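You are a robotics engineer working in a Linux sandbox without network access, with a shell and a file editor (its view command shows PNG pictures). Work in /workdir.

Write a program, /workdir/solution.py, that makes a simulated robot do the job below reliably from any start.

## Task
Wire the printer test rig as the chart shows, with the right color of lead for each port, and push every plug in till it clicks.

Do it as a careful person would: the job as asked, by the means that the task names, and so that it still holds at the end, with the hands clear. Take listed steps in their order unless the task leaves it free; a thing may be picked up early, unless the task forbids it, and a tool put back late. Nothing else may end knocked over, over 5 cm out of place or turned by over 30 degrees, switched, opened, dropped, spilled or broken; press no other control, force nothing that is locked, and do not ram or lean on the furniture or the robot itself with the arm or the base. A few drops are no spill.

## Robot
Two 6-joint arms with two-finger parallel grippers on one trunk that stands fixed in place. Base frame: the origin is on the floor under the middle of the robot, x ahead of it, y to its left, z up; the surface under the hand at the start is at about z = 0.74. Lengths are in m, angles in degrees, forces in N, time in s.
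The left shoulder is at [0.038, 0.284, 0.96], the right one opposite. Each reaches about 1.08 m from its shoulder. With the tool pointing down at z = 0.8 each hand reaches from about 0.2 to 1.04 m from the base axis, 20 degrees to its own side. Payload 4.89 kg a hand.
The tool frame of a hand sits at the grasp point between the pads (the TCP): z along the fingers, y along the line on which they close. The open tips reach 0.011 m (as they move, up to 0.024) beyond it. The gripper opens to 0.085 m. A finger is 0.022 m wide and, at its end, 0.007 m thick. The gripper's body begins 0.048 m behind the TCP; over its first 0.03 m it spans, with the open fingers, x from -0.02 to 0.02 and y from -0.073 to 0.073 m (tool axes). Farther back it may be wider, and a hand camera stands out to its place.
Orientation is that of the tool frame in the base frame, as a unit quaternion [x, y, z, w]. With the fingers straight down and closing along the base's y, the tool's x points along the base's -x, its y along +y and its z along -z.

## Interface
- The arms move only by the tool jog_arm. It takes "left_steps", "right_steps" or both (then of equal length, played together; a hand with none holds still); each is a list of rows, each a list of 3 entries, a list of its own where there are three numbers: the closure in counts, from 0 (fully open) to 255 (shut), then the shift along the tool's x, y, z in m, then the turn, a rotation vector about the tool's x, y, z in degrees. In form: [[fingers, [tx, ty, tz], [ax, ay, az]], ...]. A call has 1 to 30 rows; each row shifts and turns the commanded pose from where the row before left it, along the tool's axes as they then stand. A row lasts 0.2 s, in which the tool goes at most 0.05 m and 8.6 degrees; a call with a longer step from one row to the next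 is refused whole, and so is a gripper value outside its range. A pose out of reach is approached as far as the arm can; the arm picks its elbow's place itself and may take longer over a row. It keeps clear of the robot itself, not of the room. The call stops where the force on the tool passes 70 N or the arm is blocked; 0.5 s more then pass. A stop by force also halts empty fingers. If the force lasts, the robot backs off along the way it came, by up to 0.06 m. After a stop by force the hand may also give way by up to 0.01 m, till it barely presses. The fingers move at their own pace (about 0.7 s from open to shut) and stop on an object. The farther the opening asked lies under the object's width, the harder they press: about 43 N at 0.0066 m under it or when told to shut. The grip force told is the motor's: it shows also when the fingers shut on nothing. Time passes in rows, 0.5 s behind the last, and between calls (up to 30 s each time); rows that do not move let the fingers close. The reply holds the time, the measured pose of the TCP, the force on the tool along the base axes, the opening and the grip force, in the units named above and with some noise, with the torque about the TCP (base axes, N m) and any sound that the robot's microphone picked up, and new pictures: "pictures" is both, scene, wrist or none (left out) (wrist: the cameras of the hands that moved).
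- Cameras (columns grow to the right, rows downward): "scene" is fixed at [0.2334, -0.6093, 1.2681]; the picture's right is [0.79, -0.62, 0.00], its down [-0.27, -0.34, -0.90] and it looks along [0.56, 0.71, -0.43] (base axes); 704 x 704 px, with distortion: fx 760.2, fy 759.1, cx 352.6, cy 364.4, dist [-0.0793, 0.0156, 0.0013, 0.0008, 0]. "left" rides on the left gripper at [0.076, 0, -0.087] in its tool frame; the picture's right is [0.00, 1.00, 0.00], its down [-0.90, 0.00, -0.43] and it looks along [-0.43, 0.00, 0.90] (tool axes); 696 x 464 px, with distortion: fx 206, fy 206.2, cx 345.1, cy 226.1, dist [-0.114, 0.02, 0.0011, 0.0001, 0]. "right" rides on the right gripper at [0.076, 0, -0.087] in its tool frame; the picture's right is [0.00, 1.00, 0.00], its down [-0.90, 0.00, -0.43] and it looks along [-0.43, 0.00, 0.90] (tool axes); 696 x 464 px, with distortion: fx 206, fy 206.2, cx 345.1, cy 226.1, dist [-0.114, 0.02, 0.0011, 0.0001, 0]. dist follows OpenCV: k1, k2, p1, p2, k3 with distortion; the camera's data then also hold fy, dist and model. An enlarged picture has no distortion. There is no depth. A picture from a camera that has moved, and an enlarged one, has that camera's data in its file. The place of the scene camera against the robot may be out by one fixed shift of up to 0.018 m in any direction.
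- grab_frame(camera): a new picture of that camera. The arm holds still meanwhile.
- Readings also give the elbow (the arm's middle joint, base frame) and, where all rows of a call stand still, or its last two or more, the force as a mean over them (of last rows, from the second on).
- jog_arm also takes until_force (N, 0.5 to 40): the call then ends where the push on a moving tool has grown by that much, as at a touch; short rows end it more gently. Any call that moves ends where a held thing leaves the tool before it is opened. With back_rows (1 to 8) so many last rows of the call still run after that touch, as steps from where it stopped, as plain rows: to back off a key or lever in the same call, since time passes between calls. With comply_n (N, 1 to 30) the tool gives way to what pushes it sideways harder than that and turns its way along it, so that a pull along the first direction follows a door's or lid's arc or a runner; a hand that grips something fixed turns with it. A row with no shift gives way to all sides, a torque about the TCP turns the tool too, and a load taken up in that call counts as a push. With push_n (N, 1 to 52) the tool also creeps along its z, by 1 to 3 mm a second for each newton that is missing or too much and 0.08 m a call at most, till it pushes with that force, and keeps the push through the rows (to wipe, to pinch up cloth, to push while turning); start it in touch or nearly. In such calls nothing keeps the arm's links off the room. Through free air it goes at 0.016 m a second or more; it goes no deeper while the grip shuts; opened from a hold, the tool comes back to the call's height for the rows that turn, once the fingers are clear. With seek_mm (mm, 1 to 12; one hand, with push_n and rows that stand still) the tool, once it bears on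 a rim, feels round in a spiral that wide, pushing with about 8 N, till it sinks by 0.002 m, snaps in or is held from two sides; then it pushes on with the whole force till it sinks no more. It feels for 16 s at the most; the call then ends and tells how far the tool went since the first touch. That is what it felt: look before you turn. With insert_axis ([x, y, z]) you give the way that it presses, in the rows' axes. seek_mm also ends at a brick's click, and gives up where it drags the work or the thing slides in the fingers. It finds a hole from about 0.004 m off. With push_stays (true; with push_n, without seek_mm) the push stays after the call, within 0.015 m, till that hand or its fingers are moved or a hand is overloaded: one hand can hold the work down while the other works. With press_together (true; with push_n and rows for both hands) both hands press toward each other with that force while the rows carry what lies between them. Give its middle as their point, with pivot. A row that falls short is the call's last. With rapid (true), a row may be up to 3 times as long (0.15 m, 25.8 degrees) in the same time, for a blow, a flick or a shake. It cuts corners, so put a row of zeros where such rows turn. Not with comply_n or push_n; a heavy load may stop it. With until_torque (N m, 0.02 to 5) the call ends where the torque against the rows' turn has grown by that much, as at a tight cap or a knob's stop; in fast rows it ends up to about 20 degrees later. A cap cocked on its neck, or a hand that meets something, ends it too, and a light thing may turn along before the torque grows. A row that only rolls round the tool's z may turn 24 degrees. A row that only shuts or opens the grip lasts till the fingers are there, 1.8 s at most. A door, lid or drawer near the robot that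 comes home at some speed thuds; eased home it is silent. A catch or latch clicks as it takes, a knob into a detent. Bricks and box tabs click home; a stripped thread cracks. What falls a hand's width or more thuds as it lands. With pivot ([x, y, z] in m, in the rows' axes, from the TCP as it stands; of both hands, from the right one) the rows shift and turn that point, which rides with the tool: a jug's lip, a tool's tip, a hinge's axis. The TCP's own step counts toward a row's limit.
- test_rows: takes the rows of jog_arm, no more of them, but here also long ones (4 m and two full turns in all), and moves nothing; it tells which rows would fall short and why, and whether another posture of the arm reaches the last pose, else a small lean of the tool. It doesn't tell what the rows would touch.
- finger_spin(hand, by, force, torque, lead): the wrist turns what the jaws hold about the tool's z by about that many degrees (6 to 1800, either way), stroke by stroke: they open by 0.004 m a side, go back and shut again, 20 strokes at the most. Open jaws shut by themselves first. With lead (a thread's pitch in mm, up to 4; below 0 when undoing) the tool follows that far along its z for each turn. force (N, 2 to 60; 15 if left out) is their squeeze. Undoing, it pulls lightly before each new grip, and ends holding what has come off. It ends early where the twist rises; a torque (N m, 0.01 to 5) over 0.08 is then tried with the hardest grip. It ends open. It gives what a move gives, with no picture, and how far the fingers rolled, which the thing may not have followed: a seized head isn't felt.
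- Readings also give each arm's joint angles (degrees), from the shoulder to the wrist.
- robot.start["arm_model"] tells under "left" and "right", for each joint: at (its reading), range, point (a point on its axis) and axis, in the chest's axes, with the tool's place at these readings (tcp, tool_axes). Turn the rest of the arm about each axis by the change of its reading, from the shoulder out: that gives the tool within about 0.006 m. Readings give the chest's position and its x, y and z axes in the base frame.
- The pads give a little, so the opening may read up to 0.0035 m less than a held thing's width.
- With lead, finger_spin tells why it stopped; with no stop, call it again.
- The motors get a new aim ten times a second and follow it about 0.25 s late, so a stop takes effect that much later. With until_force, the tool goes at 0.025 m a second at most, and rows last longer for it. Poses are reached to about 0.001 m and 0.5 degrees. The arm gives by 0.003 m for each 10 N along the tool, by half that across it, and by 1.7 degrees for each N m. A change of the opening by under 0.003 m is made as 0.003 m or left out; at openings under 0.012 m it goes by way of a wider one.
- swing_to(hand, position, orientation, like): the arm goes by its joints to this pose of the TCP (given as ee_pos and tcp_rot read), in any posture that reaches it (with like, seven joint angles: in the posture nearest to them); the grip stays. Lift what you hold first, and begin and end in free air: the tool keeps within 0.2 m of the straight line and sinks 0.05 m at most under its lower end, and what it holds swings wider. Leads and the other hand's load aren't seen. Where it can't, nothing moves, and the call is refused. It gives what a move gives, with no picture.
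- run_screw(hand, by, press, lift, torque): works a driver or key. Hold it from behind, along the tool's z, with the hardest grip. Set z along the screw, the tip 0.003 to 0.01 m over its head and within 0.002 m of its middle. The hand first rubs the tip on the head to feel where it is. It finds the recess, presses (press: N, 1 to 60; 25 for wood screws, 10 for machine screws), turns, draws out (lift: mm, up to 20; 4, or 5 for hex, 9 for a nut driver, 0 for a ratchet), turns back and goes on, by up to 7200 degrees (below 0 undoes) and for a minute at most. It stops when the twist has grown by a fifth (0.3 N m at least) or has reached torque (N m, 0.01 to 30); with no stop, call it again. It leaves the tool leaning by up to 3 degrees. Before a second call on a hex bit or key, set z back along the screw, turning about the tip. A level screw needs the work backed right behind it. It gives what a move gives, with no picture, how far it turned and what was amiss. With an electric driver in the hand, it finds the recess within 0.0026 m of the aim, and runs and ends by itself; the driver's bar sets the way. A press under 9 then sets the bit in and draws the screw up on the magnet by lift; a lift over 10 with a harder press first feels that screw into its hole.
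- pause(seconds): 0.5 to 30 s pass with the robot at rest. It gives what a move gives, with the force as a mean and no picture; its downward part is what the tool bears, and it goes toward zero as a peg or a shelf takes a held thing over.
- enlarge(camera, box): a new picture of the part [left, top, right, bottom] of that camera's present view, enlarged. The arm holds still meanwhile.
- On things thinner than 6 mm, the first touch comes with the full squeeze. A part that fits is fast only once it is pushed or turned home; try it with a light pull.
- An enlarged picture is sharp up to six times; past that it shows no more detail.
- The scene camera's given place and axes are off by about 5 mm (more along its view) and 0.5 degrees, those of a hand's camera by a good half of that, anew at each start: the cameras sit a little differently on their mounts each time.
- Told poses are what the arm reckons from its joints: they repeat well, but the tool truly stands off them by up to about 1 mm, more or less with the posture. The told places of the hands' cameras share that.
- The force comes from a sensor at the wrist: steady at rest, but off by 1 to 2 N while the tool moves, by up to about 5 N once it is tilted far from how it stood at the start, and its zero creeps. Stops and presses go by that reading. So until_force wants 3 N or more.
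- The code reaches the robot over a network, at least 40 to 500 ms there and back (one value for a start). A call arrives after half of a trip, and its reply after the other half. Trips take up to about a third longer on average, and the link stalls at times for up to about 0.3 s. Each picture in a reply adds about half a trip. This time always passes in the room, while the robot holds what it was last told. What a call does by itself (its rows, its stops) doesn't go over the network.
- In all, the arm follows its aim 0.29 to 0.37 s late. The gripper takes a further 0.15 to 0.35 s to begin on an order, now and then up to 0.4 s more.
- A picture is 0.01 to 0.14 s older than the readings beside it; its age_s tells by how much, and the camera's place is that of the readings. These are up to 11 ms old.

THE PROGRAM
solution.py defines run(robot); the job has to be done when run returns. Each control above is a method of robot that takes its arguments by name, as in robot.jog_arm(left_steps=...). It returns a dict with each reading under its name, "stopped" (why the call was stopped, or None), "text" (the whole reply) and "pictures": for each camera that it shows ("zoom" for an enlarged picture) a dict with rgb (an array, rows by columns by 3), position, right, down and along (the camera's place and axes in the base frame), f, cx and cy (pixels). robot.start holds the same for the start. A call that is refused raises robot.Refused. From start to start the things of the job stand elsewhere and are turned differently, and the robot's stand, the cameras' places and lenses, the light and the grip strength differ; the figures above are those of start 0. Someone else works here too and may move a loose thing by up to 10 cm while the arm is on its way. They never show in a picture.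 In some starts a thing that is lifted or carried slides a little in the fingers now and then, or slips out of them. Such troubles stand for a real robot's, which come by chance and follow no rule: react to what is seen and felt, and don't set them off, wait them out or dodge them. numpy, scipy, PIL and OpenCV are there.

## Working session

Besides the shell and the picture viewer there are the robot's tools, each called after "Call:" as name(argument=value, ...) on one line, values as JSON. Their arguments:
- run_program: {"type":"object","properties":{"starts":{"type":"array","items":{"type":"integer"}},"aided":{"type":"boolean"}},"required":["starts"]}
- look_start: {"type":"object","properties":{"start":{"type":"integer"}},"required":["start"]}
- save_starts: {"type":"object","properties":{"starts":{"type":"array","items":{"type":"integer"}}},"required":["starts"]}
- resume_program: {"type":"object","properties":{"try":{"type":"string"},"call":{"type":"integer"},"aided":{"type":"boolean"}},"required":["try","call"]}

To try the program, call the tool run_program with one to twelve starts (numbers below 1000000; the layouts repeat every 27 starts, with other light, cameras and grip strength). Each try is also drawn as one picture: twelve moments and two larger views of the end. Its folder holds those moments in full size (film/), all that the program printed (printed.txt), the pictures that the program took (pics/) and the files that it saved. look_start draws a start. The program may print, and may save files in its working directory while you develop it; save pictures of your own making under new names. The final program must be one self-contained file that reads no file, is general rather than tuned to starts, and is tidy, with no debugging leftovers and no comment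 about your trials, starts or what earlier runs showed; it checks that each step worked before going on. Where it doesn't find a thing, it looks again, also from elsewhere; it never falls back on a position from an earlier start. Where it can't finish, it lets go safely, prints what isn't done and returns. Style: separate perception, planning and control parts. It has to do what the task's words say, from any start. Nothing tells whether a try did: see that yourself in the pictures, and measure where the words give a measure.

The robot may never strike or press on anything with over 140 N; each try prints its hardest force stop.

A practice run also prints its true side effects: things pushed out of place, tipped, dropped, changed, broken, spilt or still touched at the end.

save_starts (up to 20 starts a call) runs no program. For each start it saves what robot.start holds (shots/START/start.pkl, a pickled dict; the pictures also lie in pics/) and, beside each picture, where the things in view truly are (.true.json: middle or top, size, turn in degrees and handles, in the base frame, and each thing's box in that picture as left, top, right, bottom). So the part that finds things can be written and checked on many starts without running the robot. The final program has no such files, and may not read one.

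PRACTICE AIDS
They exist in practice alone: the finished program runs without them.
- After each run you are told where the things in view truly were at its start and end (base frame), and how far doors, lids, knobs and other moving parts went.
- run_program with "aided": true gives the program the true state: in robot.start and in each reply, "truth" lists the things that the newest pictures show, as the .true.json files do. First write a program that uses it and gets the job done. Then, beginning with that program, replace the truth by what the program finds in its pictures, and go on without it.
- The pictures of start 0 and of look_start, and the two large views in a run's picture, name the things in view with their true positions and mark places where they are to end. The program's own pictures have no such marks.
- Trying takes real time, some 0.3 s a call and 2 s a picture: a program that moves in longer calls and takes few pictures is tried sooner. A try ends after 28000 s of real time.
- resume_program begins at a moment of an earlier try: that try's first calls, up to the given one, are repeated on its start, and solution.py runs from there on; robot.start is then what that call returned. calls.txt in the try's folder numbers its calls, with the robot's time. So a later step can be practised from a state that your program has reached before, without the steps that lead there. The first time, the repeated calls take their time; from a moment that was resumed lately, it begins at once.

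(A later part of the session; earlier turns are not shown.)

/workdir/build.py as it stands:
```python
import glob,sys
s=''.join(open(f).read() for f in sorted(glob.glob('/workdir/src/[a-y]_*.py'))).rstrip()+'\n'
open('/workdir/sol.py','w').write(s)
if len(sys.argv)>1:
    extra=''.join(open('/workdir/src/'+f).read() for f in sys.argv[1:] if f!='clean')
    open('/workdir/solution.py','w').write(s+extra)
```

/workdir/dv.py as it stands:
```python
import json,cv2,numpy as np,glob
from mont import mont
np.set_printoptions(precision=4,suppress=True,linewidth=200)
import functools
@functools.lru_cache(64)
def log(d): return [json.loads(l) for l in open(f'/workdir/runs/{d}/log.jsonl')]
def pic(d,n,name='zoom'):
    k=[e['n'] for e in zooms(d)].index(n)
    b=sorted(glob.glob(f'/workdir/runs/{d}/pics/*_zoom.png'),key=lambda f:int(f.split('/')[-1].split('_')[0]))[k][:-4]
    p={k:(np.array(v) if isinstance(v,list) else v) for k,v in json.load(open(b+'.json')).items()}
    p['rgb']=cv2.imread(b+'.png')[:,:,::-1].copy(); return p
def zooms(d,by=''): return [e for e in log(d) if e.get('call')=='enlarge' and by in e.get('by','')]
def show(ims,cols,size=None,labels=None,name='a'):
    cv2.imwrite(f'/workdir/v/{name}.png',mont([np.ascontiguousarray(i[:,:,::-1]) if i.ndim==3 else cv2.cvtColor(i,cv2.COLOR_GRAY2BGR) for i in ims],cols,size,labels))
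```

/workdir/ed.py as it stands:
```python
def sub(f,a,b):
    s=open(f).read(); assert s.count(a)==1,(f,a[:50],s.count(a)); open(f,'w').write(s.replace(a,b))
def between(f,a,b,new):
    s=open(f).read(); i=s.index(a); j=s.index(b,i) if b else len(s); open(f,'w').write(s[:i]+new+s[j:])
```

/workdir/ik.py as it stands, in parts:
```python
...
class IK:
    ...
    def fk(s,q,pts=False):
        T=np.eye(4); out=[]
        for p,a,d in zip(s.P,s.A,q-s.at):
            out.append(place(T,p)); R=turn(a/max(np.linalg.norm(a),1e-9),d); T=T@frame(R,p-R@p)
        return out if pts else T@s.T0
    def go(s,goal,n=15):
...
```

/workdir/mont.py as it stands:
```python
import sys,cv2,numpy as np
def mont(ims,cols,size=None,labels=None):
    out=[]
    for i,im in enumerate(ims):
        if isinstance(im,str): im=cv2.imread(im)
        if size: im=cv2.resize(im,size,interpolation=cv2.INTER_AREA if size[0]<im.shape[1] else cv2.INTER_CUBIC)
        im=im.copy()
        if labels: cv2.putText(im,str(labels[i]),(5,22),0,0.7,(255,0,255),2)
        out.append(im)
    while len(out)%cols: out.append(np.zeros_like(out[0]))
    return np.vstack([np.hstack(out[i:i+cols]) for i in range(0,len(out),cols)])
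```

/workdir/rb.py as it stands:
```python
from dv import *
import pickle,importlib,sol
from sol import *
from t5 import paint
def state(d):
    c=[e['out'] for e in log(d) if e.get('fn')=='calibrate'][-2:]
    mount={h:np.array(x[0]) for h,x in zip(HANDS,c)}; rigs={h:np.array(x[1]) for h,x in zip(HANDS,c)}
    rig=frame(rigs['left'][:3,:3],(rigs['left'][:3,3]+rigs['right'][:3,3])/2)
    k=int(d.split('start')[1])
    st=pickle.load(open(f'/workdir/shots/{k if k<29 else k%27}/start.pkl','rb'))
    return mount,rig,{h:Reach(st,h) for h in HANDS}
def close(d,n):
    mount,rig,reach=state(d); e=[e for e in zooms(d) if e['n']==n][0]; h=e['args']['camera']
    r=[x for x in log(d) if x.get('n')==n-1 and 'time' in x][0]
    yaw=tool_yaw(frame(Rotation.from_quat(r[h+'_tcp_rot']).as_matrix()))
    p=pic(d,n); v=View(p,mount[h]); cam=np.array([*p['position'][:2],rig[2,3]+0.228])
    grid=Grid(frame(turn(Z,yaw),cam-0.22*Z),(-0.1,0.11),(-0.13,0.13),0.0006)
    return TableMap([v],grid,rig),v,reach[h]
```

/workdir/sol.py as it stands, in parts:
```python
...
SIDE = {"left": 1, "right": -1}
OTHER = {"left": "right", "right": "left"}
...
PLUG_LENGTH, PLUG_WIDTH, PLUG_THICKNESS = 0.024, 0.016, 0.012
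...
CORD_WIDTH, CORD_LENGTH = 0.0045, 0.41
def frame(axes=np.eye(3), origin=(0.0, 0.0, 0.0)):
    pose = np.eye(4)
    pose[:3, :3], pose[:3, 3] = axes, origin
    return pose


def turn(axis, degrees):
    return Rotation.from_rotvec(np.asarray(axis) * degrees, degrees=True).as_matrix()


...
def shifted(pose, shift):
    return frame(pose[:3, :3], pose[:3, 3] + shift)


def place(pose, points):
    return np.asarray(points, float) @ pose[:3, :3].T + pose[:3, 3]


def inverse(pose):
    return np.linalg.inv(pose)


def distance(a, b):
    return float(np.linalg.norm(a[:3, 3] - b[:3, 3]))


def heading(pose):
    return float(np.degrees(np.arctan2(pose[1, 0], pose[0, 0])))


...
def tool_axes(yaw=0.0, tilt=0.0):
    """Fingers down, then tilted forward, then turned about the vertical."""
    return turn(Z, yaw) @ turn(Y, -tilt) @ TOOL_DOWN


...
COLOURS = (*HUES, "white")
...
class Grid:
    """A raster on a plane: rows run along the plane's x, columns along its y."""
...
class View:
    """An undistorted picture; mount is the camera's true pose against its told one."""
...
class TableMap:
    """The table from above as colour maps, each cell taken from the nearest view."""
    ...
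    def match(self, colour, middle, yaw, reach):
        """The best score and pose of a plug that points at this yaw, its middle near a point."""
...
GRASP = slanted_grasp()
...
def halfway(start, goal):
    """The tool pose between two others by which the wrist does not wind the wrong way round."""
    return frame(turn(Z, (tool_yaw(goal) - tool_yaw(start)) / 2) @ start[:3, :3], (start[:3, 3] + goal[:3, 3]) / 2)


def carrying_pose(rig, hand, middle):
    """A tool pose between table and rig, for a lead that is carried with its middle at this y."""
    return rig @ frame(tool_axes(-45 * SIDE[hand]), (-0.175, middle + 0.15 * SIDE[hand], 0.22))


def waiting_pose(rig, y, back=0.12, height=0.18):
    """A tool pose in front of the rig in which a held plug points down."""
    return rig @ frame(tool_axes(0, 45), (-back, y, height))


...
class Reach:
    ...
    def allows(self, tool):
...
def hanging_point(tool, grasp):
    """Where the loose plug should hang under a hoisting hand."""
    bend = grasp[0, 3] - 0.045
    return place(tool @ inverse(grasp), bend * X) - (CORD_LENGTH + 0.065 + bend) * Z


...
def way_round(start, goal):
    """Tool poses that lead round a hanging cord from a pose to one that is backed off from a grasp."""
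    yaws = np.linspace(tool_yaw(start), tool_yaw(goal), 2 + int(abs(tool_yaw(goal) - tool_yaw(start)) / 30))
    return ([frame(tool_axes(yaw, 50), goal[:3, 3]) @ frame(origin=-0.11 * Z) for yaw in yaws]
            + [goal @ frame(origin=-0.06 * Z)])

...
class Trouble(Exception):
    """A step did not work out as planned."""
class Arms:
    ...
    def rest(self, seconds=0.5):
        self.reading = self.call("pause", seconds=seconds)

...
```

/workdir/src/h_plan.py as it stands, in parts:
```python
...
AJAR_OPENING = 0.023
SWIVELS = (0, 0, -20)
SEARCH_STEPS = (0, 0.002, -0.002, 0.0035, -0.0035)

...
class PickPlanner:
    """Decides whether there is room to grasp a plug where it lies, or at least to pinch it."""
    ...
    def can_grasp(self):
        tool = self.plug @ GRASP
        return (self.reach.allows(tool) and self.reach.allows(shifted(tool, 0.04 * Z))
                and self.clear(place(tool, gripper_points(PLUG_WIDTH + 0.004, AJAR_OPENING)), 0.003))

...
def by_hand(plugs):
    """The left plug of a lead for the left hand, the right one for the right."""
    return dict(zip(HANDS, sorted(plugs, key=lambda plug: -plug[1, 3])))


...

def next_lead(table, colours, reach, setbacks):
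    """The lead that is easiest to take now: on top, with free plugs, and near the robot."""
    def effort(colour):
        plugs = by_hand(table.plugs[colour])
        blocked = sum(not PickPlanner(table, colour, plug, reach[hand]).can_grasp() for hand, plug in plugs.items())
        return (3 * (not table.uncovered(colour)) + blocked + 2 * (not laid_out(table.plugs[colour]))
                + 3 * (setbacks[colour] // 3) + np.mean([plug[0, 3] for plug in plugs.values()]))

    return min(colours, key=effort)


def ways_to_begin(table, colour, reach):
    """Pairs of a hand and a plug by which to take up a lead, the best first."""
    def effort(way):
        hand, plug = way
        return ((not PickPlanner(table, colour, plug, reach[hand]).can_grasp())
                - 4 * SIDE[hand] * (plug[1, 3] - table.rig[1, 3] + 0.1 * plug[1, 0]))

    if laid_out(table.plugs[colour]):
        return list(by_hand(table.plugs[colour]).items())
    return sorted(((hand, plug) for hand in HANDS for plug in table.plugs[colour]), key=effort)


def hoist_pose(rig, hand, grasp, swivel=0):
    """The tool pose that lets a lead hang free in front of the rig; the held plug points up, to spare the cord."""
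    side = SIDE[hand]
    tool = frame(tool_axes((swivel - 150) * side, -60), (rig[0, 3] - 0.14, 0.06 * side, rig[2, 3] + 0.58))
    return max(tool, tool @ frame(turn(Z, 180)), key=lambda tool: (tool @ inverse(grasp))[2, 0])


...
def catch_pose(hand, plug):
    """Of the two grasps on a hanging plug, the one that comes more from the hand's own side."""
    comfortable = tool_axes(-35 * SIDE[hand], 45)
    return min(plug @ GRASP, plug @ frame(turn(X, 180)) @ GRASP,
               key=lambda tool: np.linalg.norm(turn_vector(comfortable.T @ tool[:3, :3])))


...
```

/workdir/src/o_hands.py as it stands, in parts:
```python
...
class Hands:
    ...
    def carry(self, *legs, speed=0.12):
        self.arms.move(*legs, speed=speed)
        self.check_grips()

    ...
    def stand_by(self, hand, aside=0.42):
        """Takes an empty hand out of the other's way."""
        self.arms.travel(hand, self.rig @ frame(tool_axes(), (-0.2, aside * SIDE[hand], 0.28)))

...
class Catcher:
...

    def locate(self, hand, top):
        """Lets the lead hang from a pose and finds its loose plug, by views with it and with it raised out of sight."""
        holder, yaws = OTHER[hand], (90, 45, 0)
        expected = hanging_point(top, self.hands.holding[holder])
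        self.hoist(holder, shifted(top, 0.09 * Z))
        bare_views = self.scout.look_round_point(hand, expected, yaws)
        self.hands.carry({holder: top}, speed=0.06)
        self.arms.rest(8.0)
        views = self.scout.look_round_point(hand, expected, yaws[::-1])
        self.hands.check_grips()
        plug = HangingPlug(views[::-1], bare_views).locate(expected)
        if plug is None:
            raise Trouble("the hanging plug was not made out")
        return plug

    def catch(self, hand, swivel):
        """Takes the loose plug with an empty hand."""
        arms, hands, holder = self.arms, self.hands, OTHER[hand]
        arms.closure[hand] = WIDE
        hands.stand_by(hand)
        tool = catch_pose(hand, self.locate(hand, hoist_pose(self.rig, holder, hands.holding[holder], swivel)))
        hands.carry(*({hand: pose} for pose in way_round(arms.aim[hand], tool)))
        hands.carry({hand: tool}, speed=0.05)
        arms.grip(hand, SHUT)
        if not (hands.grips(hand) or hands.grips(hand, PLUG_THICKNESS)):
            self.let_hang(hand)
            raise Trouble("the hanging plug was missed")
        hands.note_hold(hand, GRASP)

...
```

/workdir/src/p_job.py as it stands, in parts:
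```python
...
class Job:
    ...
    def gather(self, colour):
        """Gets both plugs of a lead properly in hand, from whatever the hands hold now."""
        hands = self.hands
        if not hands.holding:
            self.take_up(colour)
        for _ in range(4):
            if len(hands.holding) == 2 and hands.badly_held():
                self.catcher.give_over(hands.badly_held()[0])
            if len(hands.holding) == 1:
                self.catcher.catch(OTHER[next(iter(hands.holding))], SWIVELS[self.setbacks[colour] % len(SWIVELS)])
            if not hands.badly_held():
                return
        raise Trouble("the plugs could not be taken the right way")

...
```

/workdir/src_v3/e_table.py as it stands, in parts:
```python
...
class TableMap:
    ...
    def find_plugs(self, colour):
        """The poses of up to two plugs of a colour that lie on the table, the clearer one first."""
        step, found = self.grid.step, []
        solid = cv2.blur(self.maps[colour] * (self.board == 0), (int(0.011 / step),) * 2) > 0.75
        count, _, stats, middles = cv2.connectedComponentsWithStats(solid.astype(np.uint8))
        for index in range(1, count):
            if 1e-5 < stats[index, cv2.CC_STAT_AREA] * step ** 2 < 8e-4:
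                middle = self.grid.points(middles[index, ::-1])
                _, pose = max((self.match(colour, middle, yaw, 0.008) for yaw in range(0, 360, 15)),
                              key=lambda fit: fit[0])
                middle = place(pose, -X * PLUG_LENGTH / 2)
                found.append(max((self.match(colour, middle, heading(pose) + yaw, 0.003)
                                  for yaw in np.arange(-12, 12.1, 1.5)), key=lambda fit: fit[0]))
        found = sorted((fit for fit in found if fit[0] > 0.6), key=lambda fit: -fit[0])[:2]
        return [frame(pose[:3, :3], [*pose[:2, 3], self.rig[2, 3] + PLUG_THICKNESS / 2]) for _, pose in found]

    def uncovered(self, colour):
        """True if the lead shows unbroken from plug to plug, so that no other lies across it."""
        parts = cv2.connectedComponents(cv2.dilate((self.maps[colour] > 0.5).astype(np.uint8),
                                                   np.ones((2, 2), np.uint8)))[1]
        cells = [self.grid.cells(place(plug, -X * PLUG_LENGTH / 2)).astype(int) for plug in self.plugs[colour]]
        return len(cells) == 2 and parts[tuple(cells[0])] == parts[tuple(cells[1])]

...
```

View /workdir/v/a.png

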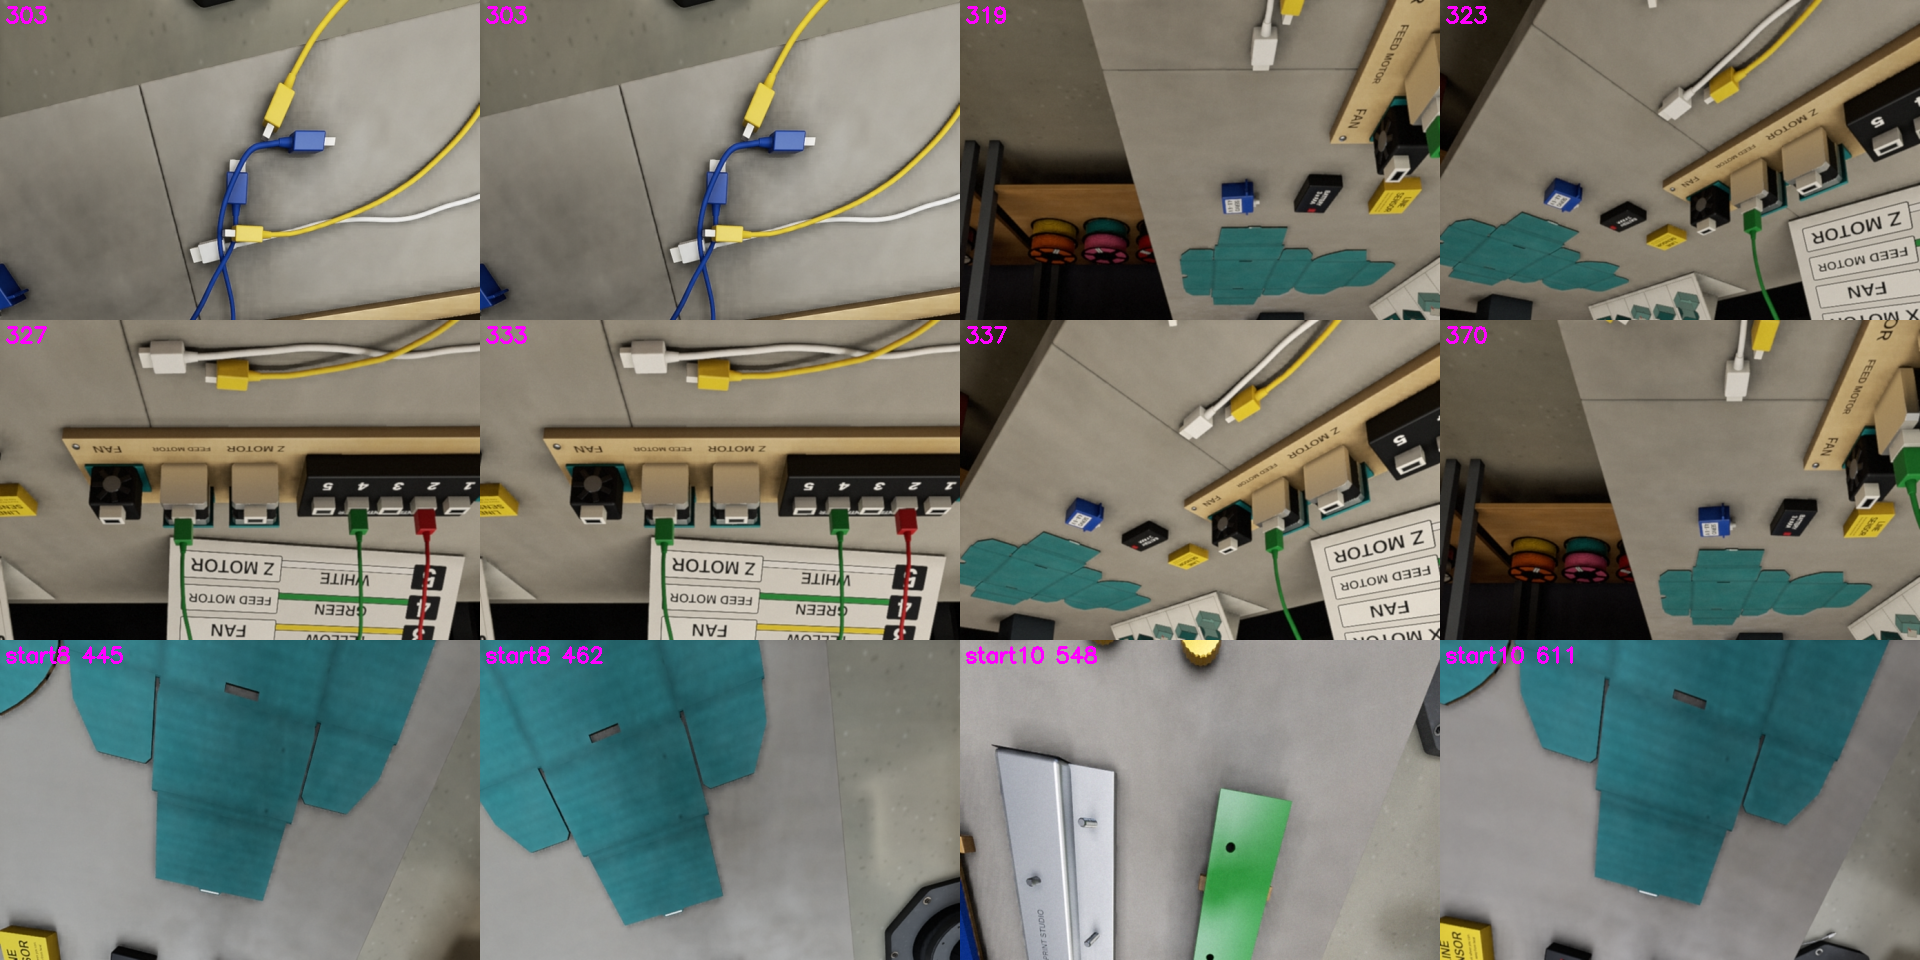

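```bash
cd /workdir && ls runs/021_start7/film; python - <<'E'
from dv import *
d='021_start7'
for e in log(d):
    if e.get('n') in (303,307,318,333,341,370,457) and e.get('truth'):
        print(e['n'],e.get('time'),e.get('right_ee_pos'),e.get('right_opening'),[(t['centre'],t.get('tilt')) for t in e['truth'] if t['name']=='motor plug' and t['centre'][2]>0.83])
import glob
fs=sorted(glob.glob(f'/workdir/runs/{d}/film/*.png'))
ims=[cv2.imread(f)[:,:,::-1] for f in fs[8:11]]
show(ims,3,(640,640),[f.split('/')[-1] for f in fs[8:11]])
E
```

```text
00_0s.png
01_32s.png
02_70s.png
03_97s.png
04_141s.png
05_208s.png
06_290s.png
07_414s.png
08_569s.png
09_677s.png
10_792s.png
11_909s.png
303 None None None []
307 606.5 [0.7197, -0.0832, 0.845] 0.016 []
318 656.7 [0.7051, -0.0595, 1.4094] 0.016 [([0.764, -0.086, 1.322], 11), ([0.722, -0.062, 1.392], 104)]
333 None None None [([0.763, -0.085, 1.225], 14), ([0.722, -0.062, 1.303], 104)]
341 None None None [([0.763, -0.084, 1.222], 15), ([0.722, -0.062, 1.303], 104)]
370 None None None [([0.753, -0.1, 1.204], 20), ([0.72, -0.067, 1.303], 104)]
457 None None None [([0.749, -0.1, 1.177], 25), ([0.719, -0.067, 1.304], 104)]
```

View /workdir/v/a.png

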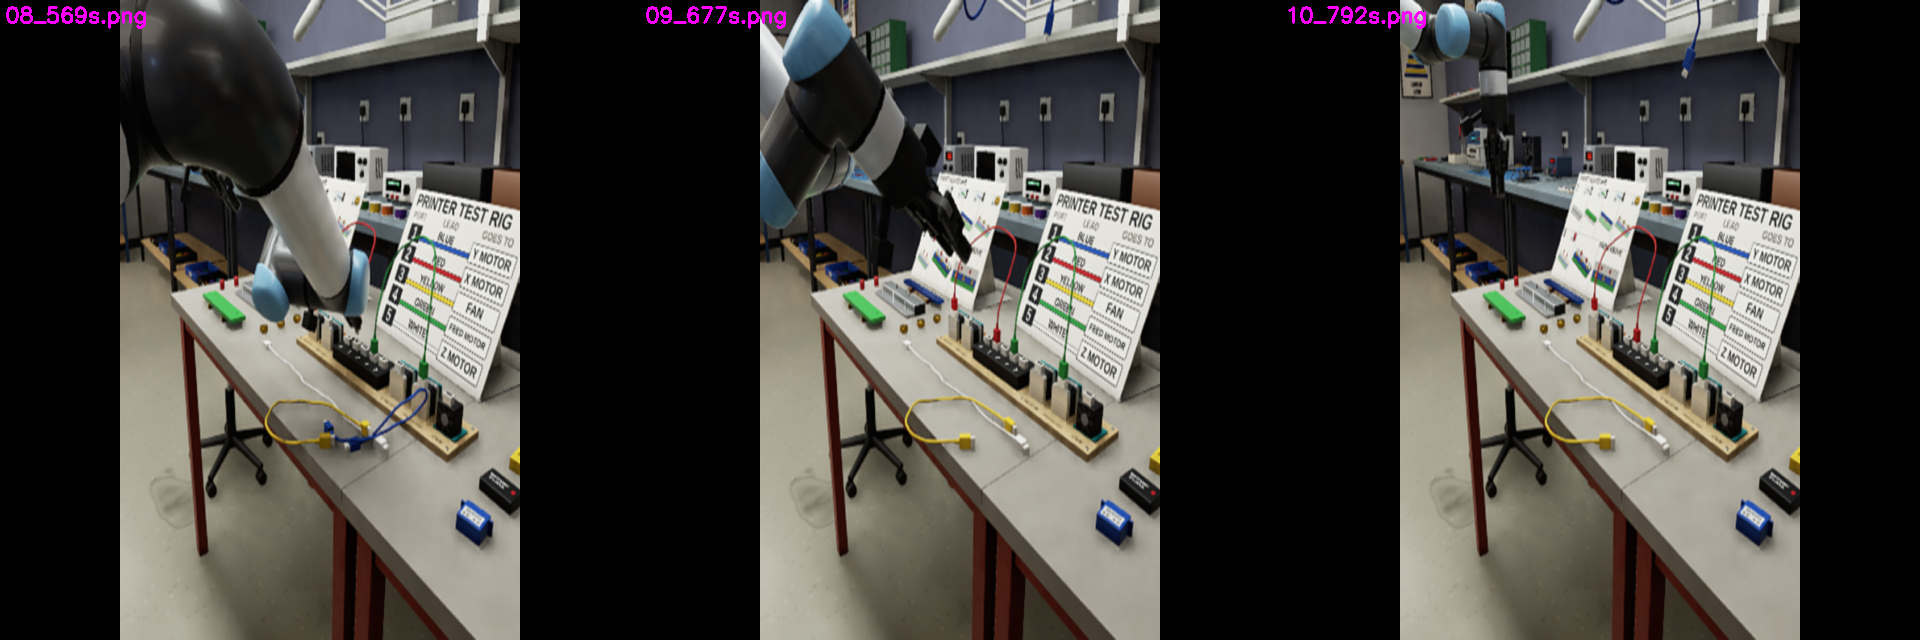

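```bash
cd /workdir && cat > sv.py <<'E'
from rb import *
import sys
def surveys(d):
    mount,rig,reach=state(d); L=log(d); out=[]; cur=None; truth=None
    for e in L:
        if e.get('enter')=='survey': cur=(e['a'],[])
        if cur and e.get('call')=='enlarge': cur[1].append(e)
        if e.get('leave')=='survey' and cur:
            if len(cur[1])==4: out.append(cur)
            cur=None
    for a,zs in out:
        back,aside=(list(a)+[0.11,0.0][len(a):])
        views=[View(pic(d,z['n']),mount[z['args']['camera']]) for z in zs]
        middle=aside-0.02; xs=(-back-0.2,-back+0.08)
        tp=[t for z in zs for t in z.get('truth') or [] if t['name']=='motor plug']
        yield zs[0]['n'],views,Grid(shifted(rig,0.006*Z),xs,(middle-0.52,middle+0.52),0.001),rig,tp
if __name__=='__main__':
    for d in sys.argv[1:]:
        for n,views,grid,rig,tp in surveys(d):
            T=TableMap(views,grid,rig); s=''
            for c in COLOURS:
                for p in T.plugs[c]:
                    sc=T.match(c,place(p,-X*0.012)*[1,1,0]+[0,0,grid.plane[2,3]],heading(p),0.002)[0]
                    dist=min([np.linalg.norm(np.array(t['centre'])[:2]-place(p,[-0.011,0,0])[:2]) for t in tp] or [9])
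                    if dist>0.012: s+=f' FALSE {c} {sc:.2f} {np.round(p[:2,3]-rig[:2,3],2)}'
                    elif sc<0.85: s+=f' low {c} {sc:.2f}'
            found=[place(p,[-0.011,0,0])[:2] for c in COLOURS for p in T.plugs[c]]
            miss={tuple(t['centre']) for t in tp if 0.7<t['centre'][2]<0.79 and min([np.linalg.norm(np.array(t['centre'])[:2]-f) for f in found] or [9])>0.012}
            print(d,n,s,'MISSED '+str([np.round(np.array(m)-rig[:3,3],3).tolist() for m in miss]) if miss else '')
E
python build.py; python sv.py 021_start7 021_start8 021_start10 021_start11 020_start5 018_start1 2>&1 | cut -c1-230
```

```text
021_start7 27  
021_start7 62  low yellow 0.83 low yellow 0.76 
021_start7 80  low yellow 0.84 low yellow 0.80 low white 0.85 
021_start7 150  low yellow 0.84 low yellow 0.77 
021_start7 187  low yellow 0.81 low yellow 0.72 low blue 0.81 low blue 0.70 low white 0.84 
021_start7 296  low yellow 0.78 low yellow 0.74 low blue 0.75 low blue 0.66 low white 0.85 MISSED [[-0.134, -0.191, 0.006]]
021_start7 465  low yellow 0.80 low yellow 0.79 low blue 0.77 low blue 0.66 
021_start8 27  low white 0.83 
021_start8 62  low yellow 0.81 low yellow 0.76 low white 0.83 
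021_start8 171  low yellow 0.80 low yellow 0.76 low white 0.83 
021_start8 208  
021_start8 317  
021_start8 426  
021_start8 432  
021_start8 438  FALSE blue 0.60 [-0.13 -0.38] FALSE white 0.61 [-0.04 -0.56] FALSE white 0.61 [-0.17 -0.56] 
021_start8 483  FALSE white 0.74 [-0.04  0.43] 
021_start8 501  
021_start8 507  
021_start8 513  FALSE blue 0.60 [-0.13 -0.38] FALSE white 0.60 [-0.04 -0.56] FALSE white 0.60 [-0.16 -0.56] 
021_start8 573  FALSE white 0.61 [-0.04  0.43] 
021_start8 597  
021_start8 603  
021_start8 609  FALSE white 0.62 [-0.05 -0.56] 
021_start8 637  
021_start10 27  
021_start10 97  
021_start10 206  
021_start10 243  FALSE white 0.68 [-0.04  0.43] 
021_start10 352  FALSE white 0.67 [-0.04  0.43] FALSE white 0.60 [-0.14 -0.4 ] 
021_start10 502  FALSE white 0.68 [-0.04  0.43] 
021_start10 532  FALSE white 0.67 [-0.04  0.43] 
021_start10 565  FALSE white 0.62 [-0.04  0.42] 
021_start10 589  
021_start10 595  
021_start10 601  FALSE white 0.71 [-0.17 -0.56] FALSE white 0.69 [-0.04 -0.56] 
021_start10 664  
021_start10 670  FALSE white 0.61 [-0.14 -0.4 ] 
021_start10 691  
021_start10 697  FALSE white 0.61 [-0.14 -0.42] 
021_start10 718  
021_start11 27  low white 0.84 
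021_start11 97  low white 0.85 
021_start11 206  low white 0.84 
021_start11 243  low blue 0.76 low white 0.84 
021_start11 352  low blue 0.76 FALSE white 0.74 [-0.05  0.48] 
021_start11 428  low blue 0.76 FALSE white 0.80 [-0.05  0.43] 
020_start5 27  
020_start5 156  
020_start5 236  
020_start5 425  
020_start5 502  
018_start1 27  low white 0.84 
018_start1 236  low yellow 0.78 low blue 0.67 low white 0.85 
018_start1 254  low yellow 0.78 low blue 0.67 
018_start1 293  low yellow 0.78 low blue 0.66 FALSE white 0.76 [-0.04  0.43] FALSE white 0.67 [-0.24 -0.19] 
018_start1 332  low yellow 0.82 low yellow 0.75 FALSE white 0.71 [-0.04  0.43] 
018_start1 371  low yellow 0.82 low yellow 0.75 FALSE white 0.68 [-0.04  0.48] 
018_start1 430  low yellow 0.82 low yellow 0.75 
```

```bash
cd /workdir && cat > t22.py <<'E'
from ik import *
np.set_printoptions(suppress=True,linewidth=200)
pinch=frame(tool_axes(180),(-0.012,0,0.018)); flip=frame(tool_axes(0),(-0.012,0,0.018))
def path(ik,ps):
    m=(99,0); err=0
    for p in ps:
        r=ik.go(p,6); m=min(m,(r[2],int(r[4]))); err=max(err,r[8])
    return m,float(err)
import sys
for yaw,tilt,back in ((-150,-60,0.14),(-150,-70,0.115),(-160,-65,0.115),(-160,-70,0.115),(-160,-75,0.115)):
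 for rx in (0.844,0.894):
  rig=frame(origin=(rx,0.04,0.74))
  for hand in ('left',):
    sd=SIDE[hand]
    for name,g in (('grasp',GRASP),('flip',flip)):
        tool=frame(tool_axes(yaw*sd,tilt),(rx-back,0.06*sd,1.32))
        top=max(tool, tool @ frame(turn(Z, 180)), key=lambda tool: (tool @ inverse(g))[2, 0]); out=[]
        for start in (frame(tool_axes(-90*sd),(rx-0.2,0.25*sd,0.85)),waiting_pose(rig,0.1)):
            ik=IK(0,hand); ik.go(halfway(ik.fk(ik.q),start),4); ik.go(start,4)
            t=shifted(top,0.09*Z); raised,low=shifted(start,0.06*Z),shifted(t,-0.37*Z)
            out.append(path(ik,[raised,halfway(raised,low),low,t,top,carrying_pose(rig,hand,0),top]))
        print(yaw,tilt,rx,name,np.round(hanging_point(top,g)-rig[:3,3],3),out)
for x in (0.72,0.75):
  P=np.array([x,0.045,0.88])
  for yaw in (100,110,120,130):
    ik=IK(0,'right'); ik.go(frame(tool_axes(90,50),P+[0,-0.084,0.116]))
    goal=frame(tool_axes(yaw,45),P+0.01*Z)
    print(x,yaw,path(ik,way_round(ik.fk(ik.q),goal)+[goal]),ik.reach.allows(goal))
E
python t22.py
```

```text
-150 -60 0.844 grasp [-0.173  0.001  0.144] [((29, 6), 0.0), ((29, 6), 0.0)]
-150 -60 0.844 flip [-0.146  0.017  0.114] [((29, 6), 0.0), ((29, 6), 0.0)]
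-150 -60 0.894 grasp [-0.173  0.001  0.144] [((29, 4), 0.0), ((29, 4), 0.0)]
-150 -60 0.894 flip [-0.146  0.017  0.114] [((29, 4), 0.0), ((29, 4), 0.0)]
-150 -70 0.844 grasp [-0.143  0.004  0.138] [((23, 6), 0.0), ((23, 6), 0.0)]
-150 -70 0.844 flip [-0.114  0.021  0.114] [((23, 6), 0.0), ((23, 6), 0.0)]
-150 -70 0.894 grasp [-0.143  0.004  0.138] [((24, 6), 0.0), ((24, 6), 0.0)]
-150 -70 0.894 flip [-0.114  0.021  0.114] [((25, 6), 0.0), ((25, 6), 0.0)]
-160 -65 0.844 grasp [-0.148  0.008  0.141] [((23, 7), 0.0), ((23, 7), 0.0)]
-160 -65 0.844 flip [-0.118  0.019  0.114] [((35, 6), 0.0), ((35, 6), 0.0)]
-160 -65 0.894 grasp [-0.148  0.008  0.141] [((21, 7), 0.0), ((21, 7), 0.0)]
-160 -65 0.894 flip [-0.118  0.019  0.114] [((37, 6), 0.0), ((37, 6), 0.0)]
-160 -70 0.844 grasp [-0.145  0.009  0.138] [((18, 7), 0.0), ((18, 7), 0.0)]
-160 -70 0.844 flip [-0.114  0.021  0.114] [((33, 6), 0.0), ((33, 6), 0.0)]
-160 -70 0.894 grasp [-0.145  0.009  0.138] [((17, 7), 0.0), ((17, 7), 0.0)]
-160 -70 0.894 flip [-0.114  0.021  0.114] [((35, 6), 0.0), ((35, 6), 0.0)]
-160 -75 0.844 grasp [-0.142  0.01   0.135] [((13, 7), 0.0), ((13, 7), 0.0)]
-160 -75 0.844 flip [-0.11   0.022  0.114] [((30, 6), 0.0), ((30, 6), 0.0)]
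-160 -75 0.894 grasp [-0.142  0.01   0.135] [((12, 7), 0.0), ((12, 7), 0.0)]
-160 -75 0.894 flip [-0.11   0.022  0.114] [((32, 6), 0.0), ((32, 6), 0.0)]
0.72 100 ((67, 2), 0.0) True
0.72 110 ((61, 4), 0.0) True
0.72 120 ((44, 4), 0.0) True
0.72 130 ((18, 4), 0.0) True
0.75 100 ((63, 2), 0.0) True
0.75 110 ((52, 4), 0.0) True
0.75 120 ((32, 4), 0.0) True
0.75 130 ((-38, 4), 3.388) True
```

```bash
cd /workdir && python - <<'E'
from ed import *
f='/workdir/src/h_plan.py'
sub(f,'SWIVELS = (0, 0, -20)\n','')
sub(f,'def hoist_pose(rig, hand, grasp, swivel=0):','def hoist_pose(rig, hand, grasp):')
sub(f,'tool_axes((swivel - 150) * side, -60), (rig[0, 3] - 0.14,','tool_axes(-155 * side, -65), (rig[0, 3] - 0.118,')
sub(f,'comfortable = tool_axes(-35 * SIDE[hand], 45)','comfortable = tool_axes(-30 * SIDE[hand], 45)')
between(f,'def next_lead','def ways_to_begin','''def next_lead(table, colours, reach, setbacks):
    """The lead to take now: one that was just dropped, else one that lies on top, free and near the robot."""
    def effort(colour):
        plugs = by_hand(table.plugs[colour])
        blocked = sum(not PickPlanner(table, colour, plug, reach[hand]).can_grasp() for hand, plug in plugs.items())
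        return (3 * (not table.uncovered(colour)) + blocked + np.mean([plug[0, 3] for plug in plugs.values()])
                + (setbacks[colour] if setbacks[colour] > 3 else -6 * (setbacks[colour] > 0)))

    return min(colours, key=effort)


''')
f='/workdir/src/e_table.py'
sub(f,'''        found = sorted((fit for fit in found if fit[0] > 0.6), key=lambda fit: -fit[0])[:2]
        return [frame(pose[:3, :3], [*pose[:2, 3], self.rig[2, 3] + PLUG_THICKNESS / 2]) for _, pose in found]''',
'''        poses = [pose for score, pose in sorted(found, key=lambda fit: -fit[0]) if score > 0.6]
        return [frame(pose[:3, :3], [*pose[:2, 3], self.rig[2, 3] + PLUG_THICKNESS / 2])
                for pose in poses if distance(pose, poses[0]) < CORD_LENGTH + 3 * PLUG_LENGTH + 0.02][:2]''')
f='/workdir/src/o_hands.py'
sub(f,'''        if plug is None:
            raise Trouble("the hanging plug was not made out")''','''        if plug is None:
            self.shake_off(holder)
            raise Trouble("the hanging plug was not made out")''')
sub(f,'''    def locate(self, hand, top):''','''    def shake_off(self, hand):
        """Points the holding hand down, so that a cord draped over it slides off."""
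        self.hands.stand_by(OTHER[hand])
        self.hands.carry({hand: self.rig @ frame(tool_axes(-90 * SIDE[hand]), (-0.14, 0.08 * SIDE[hand], 0.33))},
                         speed=0.08)
        self.arms.rest(3.0)

    def locate(self, hand, top):''')
sub(f,'def catch(self, hand, swivel):','def catch(self, hand):')
sub(f,'hands.holding[holder], swivel)','hands.holding[holder])')
sub('/workdir/src/p_job.py',', SWIVELS[self.setbacks[colour] % len(SWIVELS)])',')')
E
python build.py z_dev.py && python -c "import solution" && rm -f log.jsonl; python sv.py 021_start7 020_start5 | cut -c1-200
```

```text
021_start7 27  
021_start7 62  low yellow 0.83 low yellow 0.76 
021_start7 80  low yellow 0.84 low yellow 0.80 low white 0.85 
021_start7 150  low yellow 0.84 low yellow 0.77 
021_start7 187  low yellow 0.81 low yellow 0.72 low blue 0.81 low blue 0.70 low white 0.84 
021_start7 296  low yellow 0.78 low yellow 0.74 low blue 0.75 low blue 0.66 low white 0.85 MISSED [[-0.134, -0.191, 0.006]]
021_start7 465  low yellow 0.80 low yellow 0.79 low blue 0.77 low blue 0.66 
020_start5 27  
020_start5 156  
020_start5 236  
020_start5 425  
020_start5 502  
```

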